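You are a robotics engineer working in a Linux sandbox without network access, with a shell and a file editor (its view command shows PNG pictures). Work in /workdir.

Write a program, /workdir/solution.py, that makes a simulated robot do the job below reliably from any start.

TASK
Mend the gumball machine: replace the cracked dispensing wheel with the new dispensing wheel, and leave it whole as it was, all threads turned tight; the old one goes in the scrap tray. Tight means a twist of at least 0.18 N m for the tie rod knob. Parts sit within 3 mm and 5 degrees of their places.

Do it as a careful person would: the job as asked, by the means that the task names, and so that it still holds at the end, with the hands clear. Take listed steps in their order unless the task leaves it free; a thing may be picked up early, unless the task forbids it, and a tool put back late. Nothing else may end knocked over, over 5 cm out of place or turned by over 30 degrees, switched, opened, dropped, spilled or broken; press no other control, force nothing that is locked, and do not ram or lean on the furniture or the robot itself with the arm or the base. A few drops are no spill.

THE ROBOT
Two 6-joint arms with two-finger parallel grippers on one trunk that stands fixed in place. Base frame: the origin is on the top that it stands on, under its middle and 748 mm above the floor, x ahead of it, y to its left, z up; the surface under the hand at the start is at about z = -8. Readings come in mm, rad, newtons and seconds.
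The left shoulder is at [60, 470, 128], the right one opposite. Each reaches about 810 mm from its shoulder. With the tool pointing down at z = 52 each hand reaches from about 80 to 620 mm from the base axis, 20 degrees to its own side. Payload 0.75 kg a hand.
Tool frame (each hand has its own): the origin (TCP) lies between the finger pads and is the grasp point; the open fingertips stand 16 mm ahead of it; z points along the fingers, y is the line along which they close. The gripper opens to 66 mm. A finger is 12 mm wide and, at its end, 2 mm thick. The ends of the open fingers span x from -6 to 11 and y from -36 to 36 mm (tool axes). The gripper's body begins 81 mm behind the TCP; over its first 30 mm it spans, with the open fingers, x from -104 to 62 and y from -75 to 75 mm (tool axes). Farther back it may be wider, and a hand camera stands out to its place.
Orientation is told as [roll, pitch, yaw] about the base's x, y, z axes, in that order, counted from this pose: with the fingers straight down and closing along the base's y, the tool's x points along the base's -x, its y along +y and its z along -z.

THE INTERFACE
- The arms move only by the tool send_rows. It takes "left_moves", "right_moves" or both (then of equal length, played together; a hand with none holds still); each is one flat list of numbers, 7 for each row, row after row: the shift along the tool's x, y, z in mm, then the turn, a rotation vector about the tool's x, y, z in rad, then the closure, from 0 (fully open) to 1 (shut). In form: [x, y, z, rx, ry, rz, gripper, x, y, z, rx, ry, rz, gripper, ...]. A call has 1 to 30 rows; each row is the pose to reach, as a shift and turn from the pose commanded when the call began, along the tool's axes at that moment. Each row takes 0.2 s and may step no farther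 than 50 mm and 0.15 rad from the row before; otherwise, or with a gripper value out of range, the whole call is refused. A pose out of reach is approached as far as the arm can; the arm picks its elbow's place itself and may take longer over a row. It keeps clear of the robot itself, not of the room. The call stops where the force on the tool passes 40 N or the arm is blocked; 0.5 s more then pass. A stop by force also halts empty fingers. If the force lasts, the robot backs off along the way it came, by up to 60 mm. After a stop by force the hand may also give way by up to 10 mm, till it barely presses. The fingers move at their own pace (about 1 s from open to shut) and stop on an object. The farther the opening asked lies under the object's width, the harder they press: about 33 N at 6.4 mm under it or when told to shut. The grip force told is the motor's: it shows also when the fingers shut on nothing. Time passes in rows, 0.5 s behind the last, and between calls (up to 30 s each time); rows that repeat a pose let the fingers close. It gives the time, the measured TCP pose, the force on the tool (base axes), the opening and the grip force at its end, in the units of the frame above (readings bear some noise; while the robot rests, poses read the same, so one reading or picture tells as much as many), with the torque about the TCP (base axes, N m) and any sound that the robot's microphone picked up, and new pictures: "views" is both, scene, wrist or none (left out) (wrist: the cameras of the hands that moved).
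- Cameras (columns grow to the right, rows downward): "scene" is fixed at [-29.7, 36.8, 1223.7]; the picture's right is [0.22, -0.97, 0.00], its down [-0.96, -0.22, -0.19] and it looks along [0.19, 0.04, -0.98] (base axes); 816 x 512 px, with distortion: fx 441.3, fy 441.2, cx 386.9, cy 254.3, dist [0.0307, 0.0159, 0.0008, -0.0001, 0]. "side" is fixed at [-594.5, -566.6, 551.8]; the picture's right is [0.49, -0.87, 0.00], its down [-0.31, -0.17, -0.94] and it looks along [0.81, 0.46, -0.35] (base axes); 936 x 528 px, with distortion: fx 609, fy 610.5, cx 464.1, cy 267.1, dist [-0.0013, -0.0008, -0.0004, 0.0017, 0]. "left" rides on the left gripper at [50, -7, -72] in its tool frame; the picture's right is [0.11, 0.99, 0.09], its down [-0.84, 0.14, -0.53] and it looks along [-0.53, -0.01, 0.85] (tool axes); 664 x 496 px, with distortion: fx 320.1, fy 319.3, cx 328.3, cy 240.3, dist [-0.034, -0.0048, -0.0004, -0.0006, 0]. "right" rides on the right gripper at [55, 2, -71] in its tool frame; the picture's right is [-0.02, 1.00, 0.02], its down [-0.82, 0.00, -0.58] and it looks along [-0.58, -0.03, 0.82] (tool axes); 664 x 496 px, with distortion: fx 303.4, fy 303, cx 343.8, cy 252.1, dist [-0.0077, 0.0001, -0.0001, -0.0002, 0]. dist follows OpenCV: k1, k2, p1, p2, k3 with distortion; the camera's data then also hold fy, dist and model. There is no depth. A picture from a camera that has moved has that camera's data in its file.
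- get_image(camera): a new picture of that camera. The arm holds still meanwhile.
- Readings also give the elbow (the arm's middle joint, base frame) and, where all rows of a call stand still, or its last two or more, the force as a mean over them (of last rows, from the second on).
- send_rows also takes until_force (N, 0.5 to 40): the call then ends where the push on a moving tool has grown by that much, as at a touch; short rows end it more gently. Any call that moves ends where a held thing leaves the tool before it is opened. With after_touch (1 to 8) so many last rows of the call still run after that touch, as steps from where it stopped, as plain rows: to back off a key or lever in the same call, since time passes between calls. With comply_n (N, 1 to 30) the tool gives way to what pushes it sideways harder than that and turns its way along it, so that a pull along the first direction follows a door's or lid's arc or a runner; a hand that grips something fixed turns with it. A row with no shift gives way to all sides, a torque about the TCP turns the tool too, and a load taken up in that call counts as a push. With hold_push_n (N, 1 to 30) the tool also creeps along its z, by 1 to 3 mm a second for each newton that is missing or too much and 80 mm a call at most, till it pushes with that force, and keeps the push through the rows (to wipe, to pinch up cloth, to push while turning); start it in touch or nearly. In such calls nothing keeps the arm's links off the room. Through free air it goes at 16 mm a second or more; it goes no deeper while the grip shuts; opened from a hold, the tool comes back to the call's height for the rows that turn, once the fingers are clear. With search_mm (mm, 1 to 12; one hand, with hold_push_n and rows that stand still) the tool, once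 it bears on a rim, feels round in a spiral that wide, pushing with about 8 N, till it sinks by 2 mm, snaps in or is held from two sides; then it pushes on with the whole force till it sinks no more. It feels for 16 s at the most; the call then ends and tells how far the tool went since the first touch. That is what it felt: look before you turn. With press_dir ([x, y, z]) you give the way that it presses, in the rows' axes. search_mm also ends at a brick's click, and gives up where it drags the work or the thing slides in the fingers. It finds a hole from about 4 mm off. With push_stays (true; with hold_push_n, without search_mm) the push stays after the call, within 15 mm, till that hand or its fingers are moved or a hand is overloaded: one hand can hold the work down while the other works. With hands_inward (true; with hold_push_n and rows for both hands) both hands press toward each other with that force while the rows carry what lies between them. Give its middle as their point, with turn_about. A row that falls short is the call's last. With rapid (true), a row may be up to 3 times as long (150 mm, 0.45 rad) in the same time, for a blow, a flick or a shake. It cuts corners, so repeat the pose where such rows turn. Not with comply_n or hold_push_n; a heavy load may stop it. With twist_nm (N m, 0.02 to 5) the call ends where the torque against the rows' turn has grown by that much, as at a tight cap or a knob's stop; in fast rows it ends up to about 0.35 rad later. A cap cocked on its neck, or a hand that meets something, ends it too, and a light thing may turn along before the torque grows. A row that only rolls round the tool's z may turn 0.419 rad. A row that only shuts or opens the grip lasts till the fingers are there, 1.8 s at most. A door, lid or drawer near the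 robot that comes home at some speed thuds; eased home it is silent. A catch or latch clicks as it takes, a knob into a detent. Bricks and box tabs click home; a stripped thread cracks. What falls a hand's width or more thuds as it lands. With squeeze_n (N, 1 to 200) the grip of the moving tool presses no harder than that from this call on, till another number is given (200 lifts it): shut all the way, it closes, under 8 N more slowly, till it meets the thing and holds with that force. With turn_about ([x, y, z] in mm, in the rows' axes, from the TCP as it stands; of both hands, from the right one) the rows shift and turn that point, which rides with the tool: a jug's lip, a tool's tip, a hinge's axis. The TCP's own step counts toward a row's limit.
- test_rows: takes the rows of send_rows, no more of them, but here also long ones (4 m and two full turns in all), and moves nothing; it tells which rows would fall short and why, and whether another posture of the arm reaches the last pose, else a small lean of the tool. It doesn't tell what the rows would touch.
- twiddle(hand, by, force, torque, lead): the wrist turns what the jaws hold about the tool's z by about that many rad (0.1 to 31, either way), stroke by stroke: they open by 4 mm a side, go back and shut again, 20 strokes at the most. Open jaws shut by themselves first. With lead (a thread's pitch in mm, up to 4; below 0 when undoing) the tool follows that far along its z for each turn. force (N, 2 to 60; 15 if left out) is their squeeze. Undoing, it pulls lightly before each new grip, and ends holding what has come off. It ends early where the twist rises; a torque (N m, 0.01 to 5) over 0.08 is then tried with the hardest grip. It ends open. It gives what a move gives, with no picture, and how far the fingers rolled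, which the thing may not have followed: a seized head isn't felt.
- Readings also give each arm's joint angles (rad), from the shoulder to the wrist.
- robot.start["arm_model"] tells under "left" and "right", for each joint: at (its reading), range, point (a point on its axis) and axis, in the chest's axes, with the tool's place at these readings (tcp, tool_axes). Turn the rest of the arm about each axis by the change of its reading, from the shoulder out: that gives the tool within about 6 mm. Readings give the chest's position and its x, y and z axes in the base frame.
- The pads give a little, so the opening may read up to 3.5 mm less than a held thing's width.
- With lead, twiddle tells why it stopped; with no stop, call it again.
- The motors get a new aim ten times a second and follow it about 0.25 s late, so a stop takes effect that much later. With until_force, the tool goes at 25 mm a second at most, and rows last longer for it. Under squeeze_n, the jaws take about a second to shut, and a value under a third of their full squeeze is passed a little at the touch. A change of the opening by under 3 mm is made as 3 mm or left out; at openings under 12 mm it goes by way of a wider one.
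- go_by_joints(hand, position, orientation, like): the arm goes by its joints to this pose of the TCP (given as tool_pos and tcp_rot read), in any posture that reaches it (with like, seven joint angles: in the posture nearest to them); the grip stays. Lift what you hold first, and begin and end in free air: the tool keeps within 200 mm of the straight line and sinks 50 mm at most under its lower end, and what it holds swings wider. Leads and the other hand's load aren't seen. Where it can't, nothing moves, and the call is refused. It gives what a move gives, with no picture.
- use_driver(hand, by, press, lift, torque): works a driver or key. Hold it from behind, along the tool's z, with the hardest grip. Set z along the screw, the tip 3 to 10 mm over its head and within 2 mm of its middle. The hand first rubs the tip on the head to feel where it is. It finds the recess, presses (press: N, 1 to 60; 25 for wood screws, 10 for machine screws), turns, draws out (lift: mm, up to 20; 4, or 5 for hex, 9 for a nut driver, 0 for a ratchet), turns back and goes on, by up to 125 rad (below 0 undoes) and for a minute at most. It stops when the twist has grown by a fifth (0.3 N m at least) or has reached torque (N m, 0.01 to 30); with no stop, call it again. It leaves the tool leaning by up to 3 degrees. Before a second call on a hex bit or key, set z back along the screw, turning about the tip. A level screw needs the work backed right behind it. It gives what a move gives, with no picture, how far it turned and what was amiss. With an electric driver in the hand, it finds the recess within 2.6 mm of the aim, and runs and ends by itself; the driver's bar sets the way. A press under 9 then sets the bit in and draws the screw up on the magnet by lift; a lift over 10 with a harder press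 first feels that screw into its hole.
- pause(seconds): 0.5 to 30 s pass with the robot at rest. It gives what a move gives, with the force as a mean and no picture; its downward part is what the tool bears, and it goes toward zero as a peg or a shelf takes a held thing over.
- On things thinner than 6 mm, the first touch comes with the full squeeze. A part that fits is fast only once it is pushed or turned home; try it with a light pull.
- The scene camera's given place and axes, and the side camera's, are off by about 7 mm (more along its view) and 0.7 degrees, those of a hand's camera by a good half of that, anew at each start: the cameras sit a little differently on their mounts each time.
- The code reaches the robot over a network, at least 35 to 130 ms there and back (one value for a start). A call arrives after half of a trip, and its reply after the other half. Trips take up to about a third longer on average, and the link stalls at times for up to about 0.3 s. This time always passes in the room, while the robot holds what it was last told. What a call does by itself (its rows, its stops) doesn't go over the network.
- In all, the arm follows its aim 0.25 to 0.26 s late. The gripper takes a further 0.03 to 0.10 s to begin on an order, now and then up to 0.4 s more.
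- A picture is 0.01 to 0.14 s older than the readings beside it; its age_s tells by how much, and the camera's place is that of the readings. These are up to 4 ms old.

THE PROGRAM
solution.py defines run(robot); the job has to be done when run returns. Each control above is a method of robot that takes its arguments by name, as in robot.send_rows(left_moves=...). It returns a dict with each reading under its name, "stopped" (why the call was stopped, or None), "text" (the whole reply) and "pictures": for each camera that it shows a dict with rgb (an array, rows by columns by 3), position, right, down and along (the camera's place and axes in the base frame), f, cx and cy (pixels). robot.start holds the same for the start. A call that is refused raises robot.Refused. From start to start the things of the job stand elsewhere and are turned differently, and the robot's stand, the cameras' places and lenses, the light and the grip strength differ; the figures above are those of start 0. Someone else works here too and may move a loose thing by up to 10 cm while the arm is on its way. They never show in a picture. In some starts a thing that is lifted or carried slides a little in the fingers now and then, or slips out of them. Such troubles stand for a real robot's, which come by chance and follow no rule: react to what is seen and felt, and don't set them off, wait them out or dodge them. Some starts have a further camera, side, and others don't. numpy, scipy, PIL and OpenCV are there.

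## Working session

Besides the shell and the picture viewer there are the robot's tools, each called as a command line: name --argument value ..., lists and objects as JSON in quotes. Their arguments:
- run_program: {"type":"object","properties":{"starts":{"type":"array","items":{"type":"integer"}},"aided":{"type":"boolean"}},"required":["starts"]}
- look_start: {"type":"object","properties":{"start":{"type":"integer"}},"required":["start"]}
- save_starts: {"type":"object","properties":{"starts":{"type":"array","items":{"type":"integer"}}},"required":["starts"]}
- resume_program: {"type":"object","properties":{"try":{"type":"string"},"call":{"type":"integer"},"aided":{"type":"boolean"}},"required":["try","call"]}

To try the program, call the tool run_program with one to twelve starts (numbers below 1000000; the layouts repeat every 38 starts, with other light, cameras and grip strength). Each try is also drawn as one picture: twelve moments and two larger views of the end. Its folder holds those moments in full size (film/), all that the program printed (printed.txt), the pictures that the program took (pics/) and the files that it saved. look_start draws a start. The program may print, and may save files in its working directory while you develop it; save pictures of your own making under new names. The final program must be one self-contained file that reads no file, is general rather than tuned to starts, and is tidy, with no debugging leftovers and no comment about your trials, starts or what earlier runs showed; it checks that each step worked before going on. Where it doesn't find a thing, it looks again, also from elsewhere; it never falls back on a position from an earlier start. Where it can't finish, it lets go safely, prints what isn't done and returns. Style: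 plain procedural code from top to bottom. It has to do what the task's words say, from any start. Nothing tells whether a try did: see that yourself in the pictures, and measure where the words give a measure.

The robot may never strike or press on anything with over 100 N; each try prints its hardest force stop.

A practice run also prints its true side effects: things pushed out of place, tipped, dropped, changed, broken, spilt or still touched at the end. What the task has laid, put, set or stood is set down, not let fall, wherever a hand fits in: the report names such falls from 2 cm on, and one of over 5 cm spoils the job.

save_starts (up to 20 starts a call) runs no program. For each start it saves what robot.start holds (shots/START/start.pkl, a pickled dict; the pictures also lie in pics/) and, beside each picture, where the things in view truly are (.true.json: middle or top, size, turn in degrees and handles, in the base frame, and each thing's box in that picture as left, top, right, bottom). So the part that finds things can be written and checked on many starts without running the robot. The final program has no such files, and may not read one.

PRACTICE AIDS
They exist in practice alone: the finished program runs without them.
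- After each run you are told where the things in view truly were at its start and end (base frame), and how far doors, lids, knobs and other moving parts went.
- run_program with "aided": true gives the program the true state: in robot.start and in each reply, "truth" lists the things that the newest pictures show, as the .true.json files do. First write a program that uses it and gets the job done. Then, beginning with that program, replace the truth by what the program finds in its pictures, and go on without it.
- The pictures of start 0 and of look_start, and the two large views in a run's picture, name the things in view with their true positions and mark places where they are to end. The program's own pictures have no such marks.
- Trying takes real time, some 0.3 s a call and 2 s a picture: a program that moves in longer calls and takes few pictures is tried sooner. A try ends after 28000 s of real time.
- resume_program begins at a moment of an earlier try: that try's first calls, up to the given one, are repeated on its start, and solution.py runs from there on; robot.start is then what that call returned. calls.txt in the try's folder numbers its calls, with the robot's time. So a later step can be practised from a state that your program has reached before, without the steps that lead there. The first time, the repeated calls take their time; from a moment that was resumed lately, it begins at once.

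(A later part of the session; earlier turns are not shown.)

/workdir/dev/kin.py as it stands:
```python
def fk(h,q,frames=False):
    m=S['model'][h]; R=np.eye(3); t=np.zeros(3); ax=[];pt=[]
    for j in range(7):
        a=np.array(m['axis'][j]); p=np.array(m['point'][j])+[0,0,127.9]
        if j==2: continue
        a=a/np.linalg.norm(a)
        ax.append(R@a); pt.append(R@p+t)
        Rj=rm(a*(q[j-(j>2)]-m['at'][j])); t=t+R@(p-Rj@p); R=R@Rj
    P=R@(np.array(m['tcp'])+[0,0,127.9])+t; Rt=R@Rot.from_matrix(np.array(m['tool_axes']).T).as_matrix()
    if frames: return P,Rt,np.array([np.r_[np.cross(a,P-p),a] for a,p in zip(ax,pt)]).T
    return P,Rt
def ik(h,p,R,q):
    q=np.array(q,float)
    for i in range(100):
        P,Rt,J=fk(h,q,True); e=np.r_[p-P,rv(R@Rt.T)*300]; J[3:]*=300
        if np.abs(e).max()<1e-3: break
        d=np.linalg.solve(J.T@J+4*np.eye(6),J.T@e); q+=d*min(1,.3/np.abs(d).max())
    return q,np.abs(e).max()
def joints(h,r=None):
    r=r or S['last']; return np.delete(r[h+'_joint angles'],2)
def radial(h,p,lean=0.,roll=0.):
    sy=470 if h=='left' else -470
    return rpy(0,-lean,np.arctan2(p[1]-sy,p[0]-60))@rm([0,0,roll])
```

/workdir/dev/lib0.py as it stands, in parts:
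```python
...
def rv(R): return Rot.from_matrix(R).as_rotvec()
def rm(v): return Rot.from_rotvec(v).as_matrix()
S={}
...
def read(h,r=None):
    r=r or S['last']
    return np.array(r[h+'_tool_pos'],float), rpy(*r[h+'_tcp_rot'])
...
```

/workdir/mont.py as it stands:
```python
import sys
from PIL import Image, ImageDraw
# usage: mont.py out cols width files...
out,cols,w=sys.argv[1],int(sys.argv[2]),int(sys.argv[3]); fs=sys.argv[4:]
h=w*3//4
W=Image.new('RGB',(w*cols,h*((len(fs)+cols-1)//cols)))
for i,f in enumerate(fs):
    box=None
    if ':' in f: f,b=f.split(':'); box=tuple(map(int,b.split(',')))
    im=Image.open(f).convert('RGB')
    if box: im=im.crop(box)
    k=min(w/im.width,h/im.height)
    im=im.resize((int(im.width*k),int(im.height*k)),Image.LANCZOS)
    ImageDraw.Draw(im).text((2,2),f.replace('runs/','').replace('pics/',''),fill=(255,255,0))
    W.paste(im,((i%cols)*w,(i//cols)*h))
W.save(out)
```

```bash
cd /workdir && cat > an2.py <<'E'
import sys
exec(open('dev/lib0.py').read()+open('dev/kin.py').read())
from scipy.optimize import least_squares
np.set_printoptions(precision=1,suppress=True,linewidth=200)
def camR(p): return Rot.from_matrix(np.array([p['right'],p['down'],p['along']]).T).as_matrix()
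def tau(h,q):
    P,R,J=fk(h,q,True)
    c=-R[:,2]*110
    Jz=(J[:3]+np.cross(J[3:].T,c).T)[2]
    return -Jz/np.array([1,400,300,110,110,1])*[0,1,1,1,1,0]
for s in (0,2,16):
    f=f'runs/004_start{s}'
    D=pickle.load(open(f+'/log.pkl','rb')); S['model']=D['start']['arm_model']; M=pickle.load(open(f+'/sfm.pkl','rb'))
    it=[]
    for i,l in enumerate(D['log']):
        if M['cnt'][i]<50: continue
        h=l['h']; p,R=read(h,l['r']); q,_=ik(h,p,R,joints(h,l['r']))
        it.append((h,q,R.T@(l['pic']['position']-p),R.T@camR(l['pic']),M['P'][i],M['R'][i],tau(h,q),i))
    for mode in (0,1):
        def res(x):
            o=[]; G=rm(x[3:6]/1000)
            for h,q,cp,cR,P,R,t,i in it:
                y=x[7:25] if h=='left' else x[25:43]
                p,Rt=fk(h,q+y[:6]/1000+mode*y[12:]*t/1000)
                o+=list(p+Rt@(cp+y[6:9])-(G@P*(1+x[6]/1000)+x[:3]))+list(rv(Rt@rm(y[9:12]/1000)@cR@(G@R).T)*300)
            pw=np.r_[[.01]*7,np.tile([1/50]*6+[1/3]*3+[1/5]*3+[1/50]*6,2)]
            return np.r_[o,x*pw]
        r=least_squares(res,np.zeros(43),method='lm',max_nfev=250); x=r.x; e=r.fun[:-43].reshape(-1,6)*[1,1,1,3.33,3.33,3.33]
        print(s,'mode',mode,'rms',np.sqrt((e**2).mean(0)),'G',x[:7])
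        for y in (x[7:25],x[25:]): print('    off',y[:6],'cam',y[6:12],'comp',y[12:])
    if s==0:
        G=rm(x[3:6]/1000); qp=0
        for h,q,cp,cR,P,R,t,i in it:
            y=x[7:25] if h=='left' else x[25:43]
            Rt=G@R@(rm(y[9:12]/1000)@cR).T; p=G@P*(1+x[6]/1000)+x[:3]-Rt@(cp+y[6:9])
            qt,_=ik(h,p,Rt,q); pr,Rr=fk(h,q)
            if i%2==0: print(i,h[0],'dq',(qt-q)*1000,'dp',p-pr,'dR',np.degrees(rv(Rr.T@Rt)),'tau',(t*10)[1:5])
E
time python3 an2.py
```

```text
0 mode 0 rms [0.8 0.6 0.9 1.8 2.2 1.8] G [  4.4 -11.2  -0.6 -15.7  -3.1 -20.6  -8.2]
    off [ 35.4   8.6   4.2 -78.9 -33.8 -19.2] cam [-5.9 -3.8  6.8 10.  -0.9  0.8] comp [0. 0. 0. 0. 0. 0.]
    off [-18.   -1.8   4.8  19.8   7.5 -25.4] cam [ 3.4  2.1 -5.2  0.7  7.4 -0.6] comp [0. 0. 0. 0. 0. 0.]
0 mode 1 rms [0.8 0.6 0.9 1.6 2.2 1.8] G [  4.3 -11.   -0.6 -15.5  -3.5 -20.   -7.4]
    off [ 35.3   3.3  -0.6 -79.4 -33.  -18.9] cam [-6.  -3.9  6.5  9.8 -0.1  0.8] comp [ 0.   4.8  6.1 -4.  -3.7  0. ]
    off [-17.5  -2.5 -10.3  19.5  10.8 -25.5] cam [ 3.3  2.1 -5.3  0.6  7.4 -0.6] comp [ 0.   1.6 13.3  4.  -9.3  0. ]
0 l dq [ 36.7  16.8 -13.4 -79.7 -21.9 -13.9] dp [ 2.2 -8.4 -4.8] dR [-4.1 -0.9  0.9] tau [10.8  8.9 -0.8 -0.1]
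2 l dq [ 33.   10.7   1.2 -78.4 -31.5 -20.3] dp [ 5.8 -6.5 -3.7] dR [-4.1 -1.6  2.1] tau [ 9.   9.8 -0.2  0.6]
4 l dq [ 33.8   9.6   1.  -78.3 -30.1 -19.7] dp [ 4.2 -6.3  0.4] dR [-2.8 -2.3  4. ] tau [ 8.8 11.1  0.7  3.8]
6 l dq [ 34.9   9.    0.7 -79.2 -29.3 -19.9] dp [ 3.2 -5.9 -0.3] dR [-2.  -2.5  4.3] tau [ 8.6 11.4 -0.2  4.8]
8 l dq [ 33.6  10.9   0.6 -78.7 -30.5 -19.7] dp [ 2.  -7.9  0.5] dR [-2.1 -3.3  3.3] tau [10.  10.6  1.2  3.5]
10 l dq [ 39.7   5.5   7.4 -79.3 -36.4 -14.8] dp [ 9.3 -2.8 -3.9] dR [-3.9 -1.6  1.6] tau [ 5.3  9.3 -0.9  0.7]
12 l dq [ 36.4   7.2   3.1 -80.1 -31.6 -18.7] dp [ 5.2 -5.7 -2.4] dR [-3.4 -2.   2.2] tau [ 9.2  9.6 -0.6  2.8]
14 l dq [ 34.9   7.7   1.9 -78.5 -31.8 -18.9] dp [ 9.4  0.8 -3.3] dR [-4.4  0.   2.5] tau [ 6.3 10.  -0.9  0.6]
16 l dq [ 35.6   0.5   5.2 -76.8 -28.5 -20. ] dp [ 4.3  1.2 -2.6] dR [-2.3 -0.3  5.9] tau [ 3.7 11.1 -1.9  3.6]
18 l dq [ 32.4   7.1   8.9 -79.5 -39.1 -20. ] dp [ 7.  -4.8  1.2] dR [-2.  -2.6  5.2] tau [ 4.5 11.5  1.   4.1]
22 l dq [ 33.5   6.1   8.9 -78.5 -37.4 -20.7] dp [ 6.3 -4.7  0.8] dR [-2.1 -2.5  4.9] tau [ 5.1 11.6  0.7  4.5]
24 l dq [ 23.1  10.6   0.6 -73.3 -31.7 -33.8] dp [ 8.8 -0.6 -1. ] dR [-3.3 -0.7  5.5] tau [ 5.7 10.5 -0.1  2.3]
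26 r dq [-16.5  -5.7  11.3  18.7   4.2 -26.5] dp [ 0.  -3.8 -1.1] dR [-0.6  0.8 -0.8] tau [ 9.   9.6 -0.6  1.3]
28 r dq [-17.1   1.1   0.6  19.6  10.5 -23.7] dp [ 1.5 -2.7 -1.4] dR [-0.1  0.8 -0.4] tau [ 8.3 10.5 -0.8  4.6]
30 r dq [-24.1  13.5 -25.   24.7  23.9 -27.8] dp [ 4.7 -3.   0.1] dR [-0.7  1.1 -0.7] tau [9.9 9.1 0.7 2.2]
32 r dq [-20.4   7.2  -9.4  22.9  16.5 -23.6] dp [-0.5 -0.9  0.2] dR [-0.2  1.2 -0.6] tau [4.6 9.2 0.3 2.5]
34 r dq [-16.3   2.1   0.   19.3  11.5 -24.2] dp [-0.  -2.2 -1.1] dR [-0.3  1.  -0.6] tau [ 7.4 10.2 -0.9  2.9]
36 r dq [-17.3  -6.1   5.6  20.1   7.5 -26.5] dp [ 1.2 -4.   1.1] dR [-0.9  0.4 -1. ] tau [ 9.1  8.9 -1.   0.8]
38 r dq [-20.9   4.3  -6.6  22.5  13.8 -25.7] dp [ 3.  -2.9 -1.2] dR [-0.3  0.9 -0.3] tau [ 8.4 10.6  0.8  4.9]
44 r dq [-15.7  -0.    2.6  18.6   7.1 -22.3] dp [ 0.7 -2.7 -2. ] dR [-0.1  0.6  0.3] tau [ 5.5 11.6  0.1  5. ]
46 r dq [-13.    1.7   1.8  20.7   7.6 -20.7] dp [-1.1 -1.8 -1.7] dR [-0.1  1.3 -0.3] tau [ 5.8 10.5  1.   1.3]
50 r dq [-24.9  -7.   15.2  25.5  -0.1 -43.9] dp [-0.5 -2.9 -4.5] dR [-0.1  0.4 -0.4] tau [ 3.4 11.7 -0.5  4.7]
2 mode 0 rms [0.8 0.5 0.8 1.  1.6 1.1] G [-6.3 -3.8 -3.8 -4.5 -1.8 -0.3 18. ]
    off [  7.3   0.6  -2.9 -26.1   1.9  90. ] cam [ 5.3  2.9 -2.7  6.2 -2.3 -1.4] comp [0. 0. 0. 0. 0. 0.]
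    off [-14.   -1.7   1.8  35.1   1.7 -44.5] cam [ 5.7 -1.3 -6.8  4.3 -0.5 -0.2] comp [0. 0. 0. 0. 0. 0.]
2 mode 1 rms [0.8 0.5 0.8 1.  1.5 1.1] G [-6.4 -3.8 -4.  -4.8 -1.8 -0.2 18.2]
    off [  7.1   0.5  -1.9 -26.3   0.2  90. ] cam [ 5.5  2.9 -2.5  6.7 -2.1 -1.4] comp [ 0.  -0.2 -1.  -0.8  5.9  0. ]
    off [-13.8  -3.9  -3.2  34.9   2.7 -44.5] cam [ 5.6 -1.3 -6.7  4.4 -0.2 -0.2] comp [ 0.   2.8  5.  -2.3 -2.6  0. ]
16 mode 0 rms [0.9 0.4 0.8 1.2 1.8 1.3] G [ -2.3  -2.   -6.4  -0.7 -12.5  -3.7  26.3]
    off [  1.8  -2.1  -2.8 -23.1  31.1   6.5] cam [-0.4  0.7 -2.1 -1.9 -6.5 -0.2] comp [0. 0. 0. 0. 0. 0.]
    off [-10.1  -6.5  -4.8  31.1   7.3 -34.6] cam [ 2.2 -2.3 -3.1  7.4  1.4  0. ] comp [0. 0. 0. 0. 0. 0.]
16 mode 1 rms [0.9 0.4 0.8 1.2 1.9 1.2] G [ -2.5  -1.8  -6.7  -0.8 -12.6  -3.1  26.9]
    off [  1.4  -5.9  -0.5 -23.4  30.5   6.7] cam [-0.3  0.6 -2.  -1.7 -6.7 -0.1] comp [ 0.   2.9 -0.9  3.7  3.6  0. ]
    off [ -9.5  -7.7 -17.9  30.8  10.2 -34.6] cam [ 2.1 -2.3 -3.   7.4  1.7  0. ] comp [ 0.   2.4 12.  -1.3 -8.9  0. ]
real	0m12.234s
user	0m12.275s
sys	0m0.112s
```

```bash
cd /workdir
cat > dev/lib1.py <<'E'
import numpy as np, cv2, pickle, time
from scipy.spatial.transform import Rotation as Rot
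np.set_printoptions(precision=1,suppress=True,linewidth=200)
R0=np.diag([-1.,1.,-1.]); Z=np.array([0,0,1.])
def rpy(r,p,y): return Rot.from_euler('xyz',[r,p,y]).as_matrix()@R0
def rv(R): return Rot.from_matrix(R).as_rotvec()
def rm(v): return cv2.Rodrigues(np.array(v,float))[0]
S={}
def log(*a):
    with open('log.txt','a') as f: print(*a,file=f)
def init(robot,model,off):
    S.update(robot=robot,last=robot.start,model=model,off={h:np.array(o)/1000 for h,o in off.items()},rec=[])
    S['cmd']={h:read(h) for h in ('left','right')}
    S['grip']={h:(1. if robot.start[h+'_grasp_force']>3 else 1-min(66,robot.start[h+'_finger_gap'])/66) for h in ('left','right')}
def read(h,r=None):
    r=r or S['last']
    return np.array(r[h+'_tool_pos'],float), rpy(*r[h+'_tcp_rot'])
def joints(h,r=None):
    r=r or S['last']; return np.delete(r[h+'_joint angles'],2)
def true(h): return fk(h,ik(h,*read(h),joints(h))[0]+S['off'][h])
def show(tag,h):
    r=S['last']; p,R=read(h); pc,Rc=S['cmd'][h]
    extra=[l for l in r['text'].split('\n') if not l.startswith(('left_','right_','clock','chest','truth')) and 'joints allow' not in l]
    log('%s t=%.1f %s true %s err %s %s F %s T %s gap %.1f gf %.1f stop=%s'%(tag,r['clock'],h[0],true(h)[0],p-pc,np.degrees(rv(R@Rc.T)),r[h+'_ft_force'],r[h+'_torque'],r[h+'_finger_gap'],r[h+'_grasp_force'],r['stopped']),extra or '')
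def rows(h,poses,**kw):
    p0,Rc=S['cmd'][h]; out=[]
    for p,R in poses: out+=[*(Rc.T@(p-p0)),*rv(Rc.T@R),S['grip'][h]]
    r=S['last']=S['robot'].send_rows(**{h+'_moves':[float(x) for x in out]},**kw)
    S['cmd'][h]=read(h) if r['stopped'] or 'out of reach' in r['text'] else poses[-1]
    S['rec'].append((h,S['cmd'][h],{k:v for k,v in r.items() if k!='pictures'}))
    return r
def move(h,p,R,step=30.,rstep=.12,**kw):
    p0,Rc=S['cmd'][h]; w=rv(Rc.T@R)
    n=max(1,int(np.ceil(max(np.linalg.norm(p-p0)/step,np.linalg.norm(w)/rstep))))
    P=[(p0+(p-p0)*i/n,Rc@rm(w*i/n)) for i in range(1,n+1)]
    for i in range(0,n,30):
        r=rows(h,P[i:i+30],**kw)
        if r['stopped']: break
    return r
def go(h,p,R,fine=0,keep=False,**kw):
    q,e=ik(h,np.array(p,float),R,joints(h)); assert e<.1,(p,e)
    pr,Rr=fk(h,q-S['off'][h])
    for i in range(fine+1):
        pm,Rm=read(h); pc,Rc=S['cmd'][h]
        if i and np.linalg.norm(pm-pr)<.6: break
        r=move(h,pc+pr-pm,Rr@Rm.T@Rc,**kw) if i or keep else move(h,pr,Rr,**kw)
        if r['stopped']: break
    return i
def grip(h,g,**kw):
    S['grip'][h]=g; return rows(h,[S['cmd'][h]],**kw)
def look(cam,tag):
    r=S['robot'].get_image(camera=cam)
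    pickle.dump({'pic':r['pictures'][cam],'h':cam,'truth':r.get('truth'),'r':{k:v for k,v in S['last'].items() if k!='pictures'}},open(tag+'.pkl','wb'))
    return r
def tell(r,*names):
    for t in r.get('truth',[]):
        if any(n in t['name'] for n in names): log('      ',t['name'],t.get('centre'),'yaw',t['yaw'],'tilt',t.get('tilt'),t.get('foot_top_z'))
def radial(h,p,lean=0.,roll=0.):
    sy=470 if h=='left' else -470
    return rpy(0,-lean,np.arctan2(p[1]-sy,p[0]-60))@rm([0,0,roll])
E
sed -n '1,/^def joints/p' dev/kin.py | head -n -1 >> dev/lib1.py
cat > dev/e3.py <<'E'
OFF0={'left':[35.4,8.6,4.2,-78.9,-33.8,-19.2],'right':[-18,-1.8,4.8,19.8,7.5,-25.4]}
def run(robot):
    init(robot,robot.start['arm_model'],OFF0)
    h='left'; p=np.array([350,100,200.]); R=radial(h,p,.5)
    go(h,p,R); pc,Rc=S['cmd'][h]; S['rec'].clear()
    for d,n in (([0,0,-2],20),([0,0,2],20),([1,0,0],12),([-1,0,0],12),([0,1,0],12),([0,-1,0],12)):
        for i in range(n):
            pc=pc+d; rows(h,[(pc,Rc)])
    for i in range(3): rows(h,[(pc,Rc)]*5)
    pickle.dump(S['rec'],open('track.pkl','wb'))
    p=np.array([200,110,230.]); go(h,p,radial(h,p,.7)); 
    h='right'; K=np.array([196,-27,260.]); R=radial(h,K)
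    go(h,K+[-10,-40,50],R); go(h,K+[0,0,30],R,3); show('above',h); look(h,'k1')
    log(go(h,K,R,5,keep=True,step=8)); show('at',h); look(h,'k2'); look('left','k3')
    grip(h,1.); show('shut',h); look(h,'k4'); tell(look('left','k5'),'rod','body','lid')
    for i in range(4):
        r=S['last']=robot.twiddle(hand=h,by=-6.28,force=30,lead=-1.5); S['cmd'][h]=read(h); show('tw',h)
        tell(look('left','t%d'%i),'rod','body','lid')
        if r[h+'_grasp_force']>5: break
E
cat dev/lib1.py dev/e3.py > solution.py
```

```text
(no output)
```

run_program --starts '[0]' --aided true

```text
start 0: the program ran to its end; ended at 207 s after 114 calls; force stops 0; side effects: gum rod is still touched; picture: runs/005_start0/film.png
truly, at the start (base frame, mm): new dispensing wheel middle [32.0, -213.0, 9.0], turned -104.0 degrees; machine globe middle [196.0, -27.0, 161.0], turned -96.0 degrees; machine lid middle [196.0, -27.0, 227.0], turned -96.0 degrees; tie rod knob middle [196.0, -27.0, 186.0], turned -96.0 degrees; cracked dispensing wheel middle [196.0, -27.0, 102.0], turned -96.0 degrees; gum scrap top [213.0, -340.0, -4.0], turned -79.0 degrees; scrap tray middle [213.0, -340.0, 9.0], turned -79.0 degrees; machine leaflet middle [538.0, -232.0, 117.0], turned -98.0 degrees
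truly, at the end (base frame, mm): new dispensing wheel middle [32.0, -213.0, 9.0], turned -104.0 degrees; machine globe middle [196.0, -27.0, 161.0], turned -96.0 degrees; machine lid middle [196.0, -28.0, 227.0], turned -96.0 degrees; tie rod knob middle [196.0, -27.0, 187.0], turned 97.0 degrees; cracked dispensing wheel middle [196.0, -27.0, 102.0], turned -96.0 degrees; gum scrap top [213.0, -340.0, -4.0], turned -79.0 degrees; machine body middle [191.0, -27.0, 57.0], turned -96.0 degrees; scrap tray middle [213.0, -340.0, 9.0], turned -79.0 degrees; machine leaflet middle [538.0, -232.0, 117.0], turned -98.0 degrees
```

```bash
cd /workdir && cat runs/005_start0/log.txt && ls runs/005_start0/pics/*.png | tail -9 && cat > an3.py <<'E'
exec(open('dev/lib1.py').read())
S['model']=pickle.load(open('shots/0/start.pkl','rb'))['arm_model']
T=pickle.load(open('runs/005_start0/track.pkl','rb'))
q0=None
for i,(h,(pc,Rc),r) in enumerate(T):
    p,R=read(h,r); qm=ik(h,p,R,joints(h,r))[0]; qc=ik(h,pc,Rc,qm)[0]
    if q0 is None: q0=qc;p0=pc
    if i%3==0: print(i,pc-p0,p-p0,'qc',(qc-q0)*1000,'dq',(qm-qc)*1000,r[h+'_ft_force'])
E
python3 an3.py; P=runs/005_start0/pics; python3 mont.py pics/c.png 3 560 $(ls $P/*.png | tail -9 | head -6)
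```

```text
above t=85.1 r true [194.4 -24.4 284.3] err [  0.4   4.9 -12. ] [-1.5 -0.4  0.2] F [2.8, 9.7, 3.8] T [-0.06, -0.04, 0.01] gap 65.9 gf 0.0 stop=None 
5
at t=90.5 r true [196.4 -26.7 259.8] err [ 3.4  2.  -7.2] [-0.9 -0.4 -0.5] F [1.5, 4.4, 1.6] T [0.09, -0.03, -0.06] gap 65.9 gf 0.1 stop=None 
shut t=92.1 r true [198.6 -29.8 259.6] err [ 5.7 -1.  -7.4] [-1.5 -0.6 -0.7] F [-0.3, -2.6, 0.8] T [0.03, -0.07, -0.06] gap 30.0 gf 33.1 stop=None 
       machine lid [196.0, -27.0, 227.0] yaw -96.0 tilt 0 [213.0, 241.0]
       tie rod knob [196.0, -27.0, 186.0] yaw -96.0 tilt 0 [109.0, 263.0]
       machine body [191.0, -27.0, 57.0] yaw -96.0 tilt 0 [-8.0, 122.0]
tw t=157.6 r true [198.5 -29.9 259.6] err [0. 0. 0.] [0. 0. 0.] F [2.1, 4.3, 3.0] T [-0.04, 0.08, 0.01] gap 47.2 gf 0.1 stop=None ['fingers rolled: -3.299', 'strokes: 7']
       machine lid [196.0, -28.0, 227.0] yaw -96.0 tilt 0 [213.0, 241.0]
       tie rod knob [196.0, -27.0, 187.0] yaw 97.0 tilt 0 [110.0, 264.0]
       machine body [191.0, -27.0, 57.0] yaw -96.0 tilt 0 [-8.0, 122.0]
tw t=206.7 r true [198.2 -30.5 257.5] err [0. 0. 0.] [0. 0. 0.] F [0.9, 2.3, -1.0] T [0.07, 0.07, -0.08] gap 30.0 gf 33.1 stop=the arm has no room for the strokes ['fingers rolled: -0.052', 'strokes: 3', 'stopped: the arm has no room for the strokes']
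       machine lid [196.0, -28.0, 227.0] yaw -96.0 tilt 0 [213.0, 241.0]
       tie rod knob [196.0, -27.0, 187.0] yaw 97.0 tilt 0 [110.0, 264.0]
       machine body [191.0, -27.0, 57.0] yaw -96.0 tilt 0 [-8.0, 122.0]
runs/005_start0/pics/000_scene.png
runs/005_start0/pics/000_side.png
runs/005_start0/pics/114_right.png
runs/005_start0/pics/122_right.png
runs/005_start0/pics/123_left.png
runs/005_start0/pics/125_right.png
runs/005_start0/pics/126_left.png
runs/005_start0/pics/129_left.png
runs/005_start0/pics/132_left.png
0 [0. 0. 0.] [ 0.   3.9 -5.1] qc [0. 0. 0. 0. 0. 0.] dq [  0.4   2.8   7.5 -17.    7.9  15. ] [-2.8, 3.3, -1.7]
3 [ 0.  0. -6.] [ 2.1  1.3 -5.4] qc [ -0.    3.2  16.2   1.2 -19.4  -1.9] dq [ -0.7   3.3  -8.2 -13.9   9.4   7.5] [0.2, 0.4, 3.0]
6 [  0.   0. -12.] [  2.3   1.  -11.8] qc [ -0.    6.8  32.    2.4 -38.7  -3.9] dq [  0.6   3.6  -6.8 -17.3   5.6  10.7] [1.1, -0.6, 1.8]
9 [  0.   0. -18.] [  1.8   1.4 -17.8] qc [ -0.   10.8  47.4   3.7 -58.   -6. ] dq [  0.6   2.6  -6.1 -17.    8.   10.1] [-0.1, -1.0, 2.4]
12 [  0.   0. -24.] [  2.1   1.1 -23.2] qc [ -0.   15.2  62.3   5.1 -77.3  -8.1] dq [  0.3   2.5  -7.4 -16.7   7.5   8.9] [0.6, -1.5, 1.8]
15 [  0.   0. -30.] [  2.6   0.8 -29.9] qc [ -0.   19.9  76.9   6.5 -96.5 -10.3] dq [  0.1   4.7  -7.9 -17.3   5.7  10.2] [0.0, -0.6, 2.2]
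18 [  0.   0. -36.] [  2.2   1.1 -36.2] qc [  -0.    25.    91.1    8.  -115.7  -12.5] dq [  0.8   4.3  -7.1 -19.4   7.2  12.6] [0.9, -1.0, 2.1]
21 [  0.   0. -34.] [  0.9   2.4 -39.6] qc [  -0.    23.2   86.4    7.5 -109.3  -11.8] dq [  0.9   8.1   3.5 -18.4   2.9  10.3] [-1.5, 1.1, -0.5]
24 [  0.   0. -28.] [ -0.7   3.9 -39.8] qc [ -0.   18.3  72.1   6.  -90.1  -9.6] dq [  0.7  13.3  14.1 -15.5   1.4   6.4] [-2.0, 2.3, -3.0]
27 [  0.   0. -22.] [ -0.2   3.3 -35.2] qc [ -0.   13.7  57.4   4.6 -70.8  -7.4] dq [  0.6  18.4  11.1 -14.9   3.3   6. ] [-1.1, 1.3, -2.6]
30 [  0.   0. -16.] [  0.1   3.1 -31.3] qc [ -0.    9.5  42.3   3.2 -51.6  -5.3] dq [ -0.2  22.1  12.5 -12.8   1.4   1.8] [0.5, 0.6, -3.9]
33 [  0.   0. -10.] [  0.2   3.2 -25.5] qc [ -0.    5.6  26.8   2.  -32.3  -3.3] dq [  0.2  21.6  13.7 -14.8   0.8   2.3] [0.9, 0.6, -3.0]
36 [ 0.  0. -4.] [  0.6   2.8 -20.2] qc [ -0.    2.1  10.8   0.8 -12.9  -1.3] dq [  0.   24.2  12.  -14.4   1.8   1.8] [0.2, 0.7, -2.8]
39 [0. 0. 2.] [  0.3   3.4 -13.1] qc [ 0.  -1.  -5.5 -0.4  6.5  0.6] dq [ -0.4  20.8  12.7 -14.1   4.7   1.2] [0.3, -0.1, -2.9]
42 [3. 0. 2.] [ 1.7  1.8 -9.3] qc [ -6.1   5.3 -13.4   3.    8.6  -6.7] dq [  5.9  14.4  10.5 -18.2   3.8   8.9] [-1.9, 1.8, -2.5]
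45 [6. 0. 2.] [ 2.5  1.6 -7.5] qc [-12.2  11.7 -21.5   6.3  10.8 -13.8] dq [  9.5   7.6  14.  -17.5   3.8  10.7] [-2.7, 1.0, -1.9]
48 [9. 0. 2.] [ 5.7  1.6 -3.9] qc [-18.2  18.1 -29.6   9.6  13.  -20.9] dq [  9.2   1.7  11.7 -17.9   3.7  12.1] [-3.8, 3.7, -2.2]
51 [12.  0.  2.] [ 8.6  2.6 -3.1] qc [-24.1  24.6 -37.9  12.8  15.3 -27.9] dq [  7.1  -2.   14.1 -15.7   4.1   8.9] [-3.5, 5.0, -1.8]
54 [9. 0. 2.] [ 8.7  2.7 -3.1] qc [-18.2  18.1 -29.6   9.6  13.  -20.9] dq [  0.8   5.5   3.9 -12.3   9.3   1.7] [-0.7, 1.4, -0.6]
57 [6. 0. 2.] [ 8.5  2.4 -3. ] qc [-12.2  11.7 -21.5   6.3  10.8 -13.8] dq [ -2.7  11.   -2.9 -13.9   8.9   1.2] [1.5, -0.9, 1.0]
60 [3. 0. 2.] [ 6.   1.  -4.7] qc [ -6.1   5.3 -13.4   3.    8.6  -6.7] dq [ -1.5  18.5  -7.9 -14.2  10.3   2.8] [4.0, -3.9, 0.0]
63 [0. 0. 2.] [ 3.4  1.1 -6.8] qc [ 0.  -1.  -5.5 -0.4  6.5  0.6] dq [ -1.8  21.8  -5.9 -15.5   8.2   2.3] [3.5, -3.4, 0.2]
66 [0. 3. 2.] [ 1.9  2.9 -5.9] qc [-5.2 -8.4  3.8  2.7  5.  -5.9] dq [  3.2  20.2  -6.1 -18.    7.7   7.2] [3.2, -4.3, 0.6]
69 [0. 6. 2.] [ 0.2  4.1 -5.7] qc [-10.5 -15.8  13.    5.8   3.7 -12.5] dq [  8.8  21.4  -8.4 -18.7   9.3  12.8] [4.3, -4.5, 0.7]
72 [0. 9. 2.] [ 0.2  6.7 -5.5] qc [-15.9 -23.2  22.1   8.9   2.4 -19.3] dq [  9.6  21.7  -9.  -19.4   8.4  13.9] [3.7, -4.2, 1.1]
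75 [ 0. 12.  2.] [ 1.1  9.7 -6.3] qc [-21.3 -30.5  31.1  12.1   1.2 -26. ] dq [  6.8  25.1 -10.8 -15.5   8.9   9.1] [3.1, -3.8, 1.3]
78 [0. 9. 2.] [ 1.   9.7 -6.2] qc [-15.9 -23.2  22.1   8.9   2.4 -19.3] dq [  1.6  17.5  -1.8 -12.4   8.    2.6] [1.3, -0.8, -0.3]
81 [0. 6. 2.] [ 1.3  9.9 -6.2] qc [-10.5 -15.8  13.    5.8   3.7 -12.5] dq [ -3.7  10.3   7.  -11.8   6.9  -2.5] [-1.3, 1.3, -1.7]
84 [0. 3. 2.] [ 0.9  8.3 -4.7] qc [-5.2 -8.4  3.8  2.7  5.  -5.9] dq [ -4.7   3.   12.2 -12.3   5.   -1.6] [-3.1, 4.8, -2.1]
87 [0. 0. 2.] [ 0.3  4.8 -4.1] qc [ 0.  -1.  -5.5 -0.4  6.5  0.6] dq [ -2.8   2.1  11.6 -12.8   5.5  -0.5] [-3.9, 3.0, -1.8]
90 [0. 0. 2.] [ 0.3  4.8 -4.1] qc [ 0.  -1.  -5.5 -0.4  6.5  0.6] dq [ -2.8   2.1  11.6 -12.8   5.5  -0.5] [-3.1, 4.8, -2.1]
```

View /workdir/pics/c.png

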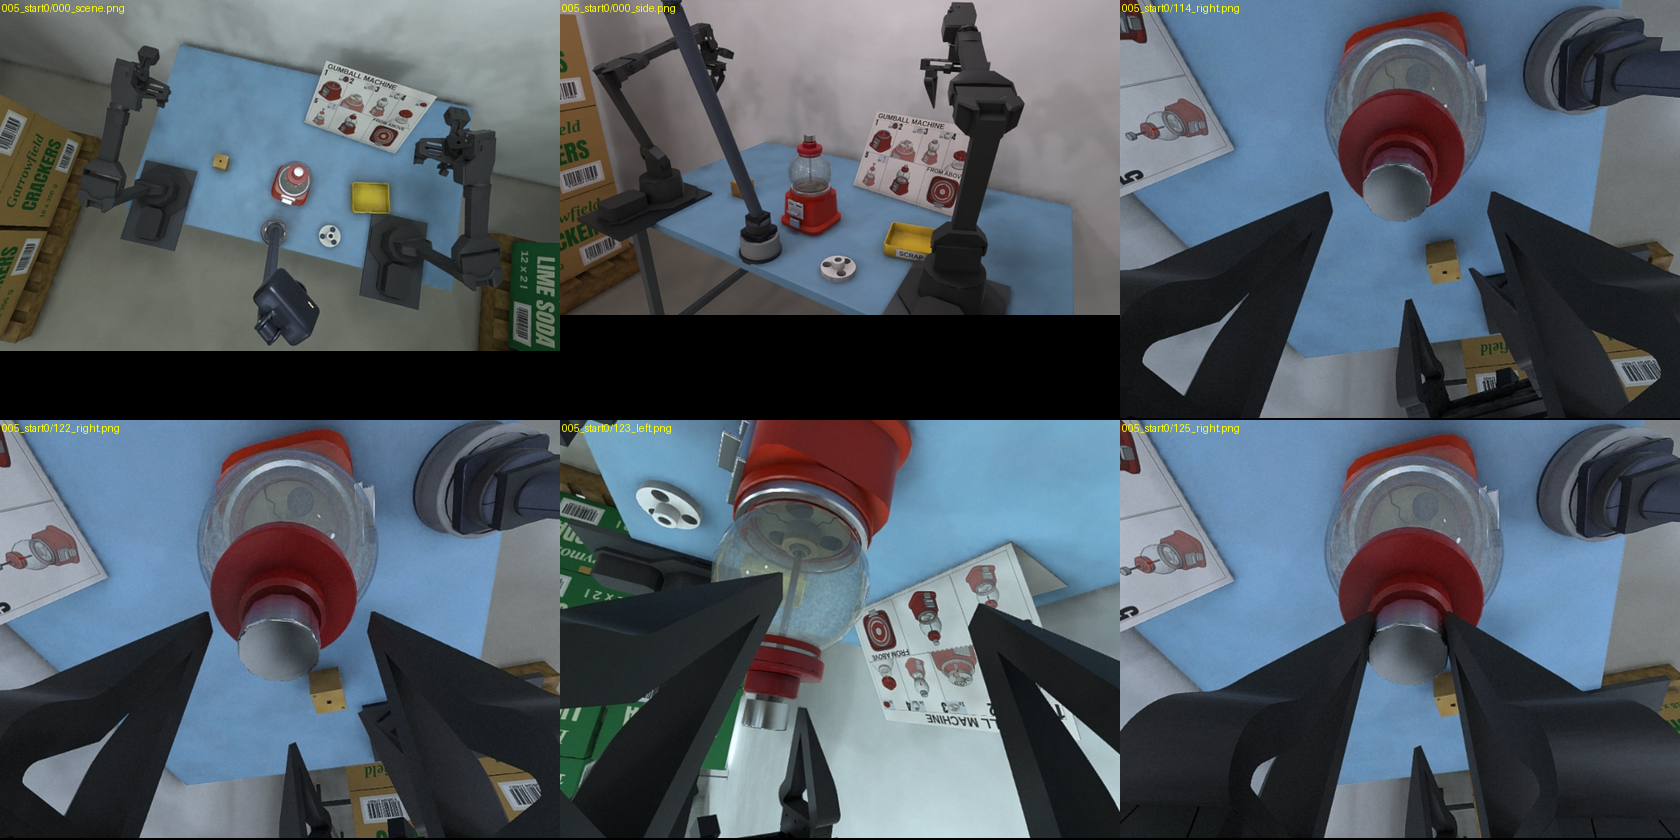

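```bash
cd /workdir && cat > an4.py <<'E'
exec(open('dev/lib1.py').read())
np.set_printoptions(precision=2)
S['model']=pickle.load(open('shots/0/start.pkl','rb'))['arm_model']
T=pickle.load(open('runs/005_start0/track.pkl','rb'))
A=[];B=[]
for i,(h,(pc,Rc),r) in enumerate(T):
    p,R=read(h,r); qm=ik(h,p,R,joints(h,r))[0]; qc=ik(h,pc,Rc,qm)[0]
    J=fk(h,qm,True)[2]; A.append(J.T@np.r_[np.array(r[h+'_ft_force'])/1000,r[h+'_torque']]); B.append((qm-qc)*1000)
A=np.array(A);B=np.array(B)
for j in range(6):
    k=np.polyfit(B[:,j],A[:,j],1); print(j,'kp',k[0]*1000,'bias',-k[1]/k[0],'res mrad',np.std(A[:,j]-np.polyval(k,B[:,j]))/k[0],'tau range',np.percentile(A[:,j],[10,90]),'dq',np.percentile(B[:,j],[10,90]))
for s in (0,2,16):
    D=pickle.load(open(f'runs/004_start{s}/log.pkl','rb')); S['model']=D['start']['arm_model']
    for h in ('left','right'):
        A=np.array([fk(h,joints(h,l['r']),True)[2].T@np.r_[np.array(l['r'][h+'_ft_force'])/1000,l['r'][h+'_torque']] for l in D['log'] if l['h']==h])
        print(s,h,np.percentile(np.abs(A),75,axis=0))
E
python3 an4.py
```

```text
0 kp 31.9555930341604 bias 4.149058754085256 res mrad 7.638743570492047 tau range [-0.43  0.23] dq [-2.59  8.53]
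1 kp 36.624137379567145 bias 5.201886773526781 res mrad 19.700236410977432 tau range [-0.84  1.32] dq [ 2.07 22.11]
2 kp 142.4432459076564 bias 1.5501644396635275 res mrad 3.0021010748046413 tau range [-1.63  1.82] dq [-8.23 13.48]
3 kp -30.78926052852809 bias -16.430587313017142 res mrad -3.0886113804879924 tau range [-0.18  0.11] dq [-18.22 -12.76]
4 kp -163.2261958943739 bias 6.223968900556659 res mrad -3.446271949884968 tau range [-1.05  1.03] dq [2.19 8.93]
5 kp 6.473648911726063 bias 5.100527683419945 res mrad 3.9182065055196147 tau range [-0.05  0.05] dq [ 0.18 12.13]
0 left [0.22 0.6  1.77 0.19 0.96 0.07]
0 right [0.31 0.63 1.43 0.19 0.77 0.06]
2 left [0.25 0.51 1.51 0.2  0.85 0.08]
2 right [0.31 0.6  1.62 0.21 0.91 0.07]
16 left [0.23 0.62 1.45 0.2  0.8  0.07]
16 right [0.22 0.58 1.44 0.16 0.87 0.06]
```

```bash
cd /workdir
cat > dev/lib2.py <<'E'
PLAY=np.array([4.5,7,8.5,2.3,2.5,5])/1000
def qread(h): return ik(h,*read(h),joints(h))[0]
def show(tag,h):
    r=S['last']
    extra=[l for l in r['text'].split('\n') if not l.startswith(('left_','right_','clock','chest','truth')) and 'joints allow' not in l]
    log('%s t=%.1f %s true %s F %s T %s gap %.1f gf %.1f stop=%s'%(tag,r['clock'],h[0],true(h)[0],r[h+'_ft_force'],r[h+'_torque'],r[h+'_finger_gap'],r[h+'_grasp_force'],r['stopped']),extra or '')
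def drive(h,Q,**kw):
    q0=qread(h); lag=S.setdefault('lag',{}).setdefault(h,np.zeros(6)); p0,R0_=fk(h,q0+lag)
    out=[];prev=q0
    for q in Q:
        q=q-S['off'][h]; d=q-prev; mv=np.abs(d)>.0012
        lag=np.where(mv,np.sign(d)*PLAY,lag); prev=np.where(mv,q,prev)
        p,R=fk(h,prev+lag); out+=[*(R0_.T@(p-p0)),*rv(R0_.T@R),S['grip'][h]]
    r=S['last']=S['robot'].send_rows(**{h+'_moves':[float(x) for x in out]},**kw)
    S['lag'][h]=np.zeros(6) if r['stopped'] else np.clip(prev+lag-qread(h),-PLAY,PLAY)
    return r
def go(h,p,R,fine=0,step=30.,rstep=.1,**kw):
    p=np.array(p,float)
    for i in range(fine+1):
        p0,Rc=true(h); w=rv(Rc.T@R)
        if i and np.linalg.norm(p-p0)<.7: break
        n=max(1,int(np.ceil(max(np.linalg.norm(p-p0)/step,np.linalg.norm(w)/rstep))))
        q=joints(h); Q=[]
        for k in range(1,n+1):
            q,e=ik(h,p0+(p-p0)*k/n,Rc@rm(w*k/n),q); assert e<.1,(p,e); Q.append(q)
        for k in range(0,n,30):
            r=drive(h,Q[k:k+30],**kw)
            if r['stopped']: show('STOP',h); return -1
        if fine: log('    fine',i,true(h)[0]-p,np.degrees(rv(true(h)[1]@R.T)))
    return i
def grip(h,g,**kw):
    S['grip'][h]=g; S['last']=S['robot'].send_rows(**{h+'_moves':[0,0,0,0,0,0,g]},**kw)
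E
cat > dev/e4.py <<'E'
OFF0={'left':[35.4,8.6,4.2,-78.9,-33.8,-19.2],'right':[-18,-1.8,4.8,19.8,7.5,-25.4]}
def run(robot):
    init(robot,robot.start['arm_model'],OFF0)
    h='left'; p=np.array([180,220,250.]); go(h,p,radial(h,p,.7),5); 
    h='right'; K=np.array([196,-27,260.]); R=radial(h,K)
    go(h,K+[-10,-40,50],R); go(h,K+[0,0,30],R,5); show('above',h)
    go(h,K,R,5,step=8); show('at',h); log(S['last']['text'].split('\n')[-3])
    for a in (-3,-2,-1,1,2,3): log(a,robot.test_rows(right_moves=[0,0,0,0,0,a,0])['text'])
    grip(h,1.); show('shut',h)
    for i in range(4):
        r=S['last']=robot.twiddle(hand=h,by=-6.28,force=30,lead=-1.5); show('tw',h); log(joints(h))
        tell(look('left','t%d'%i),'rod','body','lid')
        if r[h+'_grasp_force']>5: break
E
cat dev/lib1.py dev/lib2.py dev/e4.py > solution.py
```

```text
(no output)
```

run_program --starts '[0]' --aided true

```text
start 0: the program ran to its end; ended at 71 s after 28 calls; force stops 0; side effects: gum rod is still touched; picture: runs/006_start0/film.png
truly, at the start (base frame, mm): new dispensing wheel middle [32.0, -213.0, 9.0], turned -104.0 degrees; machine globe middle [196.0, -27.0, 161.0], turned -96.0 degrees; machine lid middle [196.0, -27.0, 227.0], turned -96.0 degrees; tie rod knob middle [196.0, -27.0, 186.0], turned -96.0 degrees; cracked dispensing wheel middle [196.0, -27.0, 102.0], turned -96.0 degrees; gum scrap top [213.0, -340.0, -4.0], turned -79.0 degrees; scrap tray middle [213.0, -340.0, 9.0], turned -79.0 degrees; machine leaflet middle [538.0, -232.0, 117.0], turned -98.0 degrees
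truly, at the end (base frame, mm): new dispensing wheel middle [32.0, -213.0, 9.0], turned -104.0 degrees; machine globe middle [196.0, -27.0, 161.0], turned -96.0 degrees; machine lid middle [196.0, -28.0, 227.0], turned -96.0 degrees; tie rod knob middle [196.0, -27.0, 187.0], turned 31.0 degrees; cracked dispensing wheel middle [196.0, -27.0, 102.0], turned -96.0 degrees; gum scrap top [213.0, -340.0, -4.0], turned -79.0 degrees; machine body middle [191.0, -27.0, 57.0], turned -96.0 degrees; scrap tray middle [213.0, -340.0, 9.0], turned -79.0 degrees; machine leaflet middle [538.0, -232.0, 117.0], turned -98.0 degrees
```

```bash
cd /workdir && cat $(ls -d runs/* | tail -1)/log.txt
```

```text
    fine 0 [-0.1  1.6 -4.7] [ 1.3 -0.2 -0.1]
    fine 1 [-0.6 -0.1 -0.5] [-0.1 -0.6 -0.3]
    fine 2 [-1.3 -1.4 -2.2] [-0.   0.4 -0.4]
    fine 3 [1.1 0.3 0.8] [ 0.2 -0.2 -0. ]
    fine 4 [0.6 0.7 1.8] [-0.4 -0.2  0.1]
    fine 5 [-0.5 -0.  -0.4] [-0.  -0.1  0.1]
    fine 0 [-1.   0.1 -2.1] [-0.7 -0.1  0.2]
    fine 1 [-1.5  2.5 -2.1] [-0.1  0.1  0.1]
    fine 2 [ 0.4 -0.2 -3.7] [-0.8  0.4  0. ]
    fine 3 [ 1.2  1.5 -3.5] [-0.2  0.1  0. ]
    fine 4 [ 0.5 -0.3 -2.3] [-0.4  0.2  0.1]
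    fine 5 [-1.   1.4  3.6] [ 0.8 -0.2  0.2]
above t=15.8 r true [195.  -25.6 293.6] F [0.4, 1.4, -1.7] T [0.02, 0.07, 0.08] gap 65.9 gf 0.1 stop=None 
    fine 0 [0.  0.8 2.7] [ 0.7 -0.4 -0.4]
    fine 1 [-0.4 -0.   1.2] [ 0.3 -0.2 -0.4]
    fine 2 [ 0.4 -0.8  3.5] [ 0.5 -0.   0.1]
    fine 3 [ 0.2 -0.9  1.8] [-0.   0.1  0.1]
    fine 4 [ 0.1 -0.8  0.5] [-0.1  0.1  0.1]
    fine 5 [-0.2 -0.  -2.1] [-0.3  0.2  0.1]
at t=21.3 r true [195.8 -27.  257.9] F [-0.5, -3.5, -0.8] T [-0.01, 0.03, 0.08] gap 65.9 gf 0.2 stop=None 
right joints allow a turn about the tool's z of: [2.967, -2.967]
-3 every row is in reach
-2 every row is in reach
-1 every row is in reach
1 every row is in reach
2 every row is in reach
3 every row is in reach
shut t=23.2 r true [199.8 -27.2 256.6] F [2.8, 3.6, 4.8] T [-0.07, -0.05, -0.01] gap 30.0 gf 32.5 stop=None 
tw t=70.5 r true [199.5 -27.3 255.3] F [1.8, 3.6, 6.5] T [-0.11, -0.08, -0.02] gap 30.0 gf 32.1 stop=the arm has no room for the strokes ['fingers rolled: -2.234', 'strokes: 6', 'stopped: the arm has no room for the strokes']
[ 1.3  0.4  0.9 -0.   1.8 -3.1]
       machine lid [196.0, -28.0, 227.0] yaw -96.0 tilt 0 [213.0, 241.0]
       tie rod knob [196.0, -27.0, 187.0] yaw 31.0 tilt 0 [110.0, 263.0]
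       machine body [191.0, -27.0, 57.0] yaw -96.0 tilt 0 [-8.0, 122.0]
```

```bash
cd /workdir && cat > dev/e5.py <<'E'
def run(robot):
    init(robot,robot.start['arm_model'],{'left':[0]*6,'right':[0]*6})
    K=np.array([300,20,270.]); go('left',K,radial('left',K,.2))
    K=np.array([196,-200,120.]); go('right',K+[0,0,200],radial('right',K,.5)); go('right',K,radial('right',K,.5))
    q={h:qread(h) for h in ('left','right')}; out=[]; u=0
    seq=[1.5]*30+[-1.5]*30+[0]*3+[20,3,3,3,0,0,-20,-3,-3,-3,-3,0,0,30,0,0,-30,0,0,40,0,-40,0,-8,-8,-8,-8,0,0]
    for d in seq:
        kw={}
        for h in q:
            p0,R0_=fk(h,q[h]+u/1000); p,R=fk(h,q[h]+(u+d)/1000)
            kw[h+'_moves']=[float(x) for x in [*(R0_.T@(p-p0)),*rv(R0_.T@R),0]]
        u+=d; S['last']=robot.send_rows(**kw)
        log('%5.1f'%u,*[' '.join('%5.1f'%x for x in (qread(h)-q[h])*1000)+'  |' for h in q])
E
cat dev/lib1.py dev/lib2.py dev/e5.py > solution.py
```

```text
(no output)
```

run_program --starts '[10]'

```text
start 10: the program ran to its end; ended at 80 s after 95 calls; force stops 0; side effects: none; picture: runs/007_start10/film.png
truly, at the start (base frame, mm): new dispensing wheel middle [8.0, -307.0, 5.0], turned 22.0 degrees; machine globe middle [168.0, -45.0, 136.0], turned -106.0 degrees; machine lid middle [168.0, -45.0, 192.0], turned -106.0 degrees; tie rod knob middle [168.0, -45.0, 157.0], turned -106.0 degrees; cracked dispensing wheel middle [167.0, -45.0, 85.0], turned -106.0 degrees; gum scrap top [195.0, -310.0, -5.0], turned -90.0 degrees; machine leaflet middle [414.0, -254.0, 120.0], turned -107.0 degrees; scrap tray middle [195.0, -310.0, 7.0], turned -90.0 degrees
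truly, at the end (base frame, mm): new dispensing wheel middle [8.0, -307.0, 5.0], turned 22.0 degrees; machine globe middle [168.0, -45.0, 136.0], turned -106.0 degrees; machine lid middle [168.0, -45.0, 192.0], turned -106.0 degrees; tie rod knob middle [168.0, -45.0, 157.0], turned -106.0 degrees; cracked dispensing wheel middle [167.0, -45.0, 85.0], turned -106.0 degrees; gum scrap top [195.0, -310.0, -5.0], turned -90.0 degrees; scrap tray middle [195.0, -310.0, 7.0], turned -90.0 degrees; machine body middle [163.0, -44.0, 46.0], turned -106.0 degrees; machine leaflet middle [414.0, -254.0, 120.0], turned -107.0 degrees
```

```bash
cd /workdir && cat $(ls -d runs/* | tail -1)/log.txt | tr -s ' ' > /tmp/l.txt; python3 - <<'E'
import numpy as np, cv2
A=np.array([[float(x) for x in l.replace('|','').split()] for l in open('/tmp/l.txt')])
im=np.full((900,1500,3),255,np.uint8)
for j in range(6):
    ox,oy=(j%3)*500,(j//3)*450+280
    for k in range(-40,60,10): cv2.line(im,(ox,oy-k*4),(ox+490,oy-k*4),(220,220,220),1)
    for col,c in ((0,(0,0,0)),(1+j,(0,0,255)),(7+j,(255,0,0))):
        P=np.c_[ox+5*np.arange(len(A)),oy-4*A[:,col]].astype(np.int32)
        cv2.polylines(im,[P],False,c,1,cv2.LINE_AA)
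        for p in P: cv2.circle(im,tuple(map(int,p)),1,c,-1)
cv2.imwrite('/workdir/pics/c.png',im)
E
```

```text
(no output)
```

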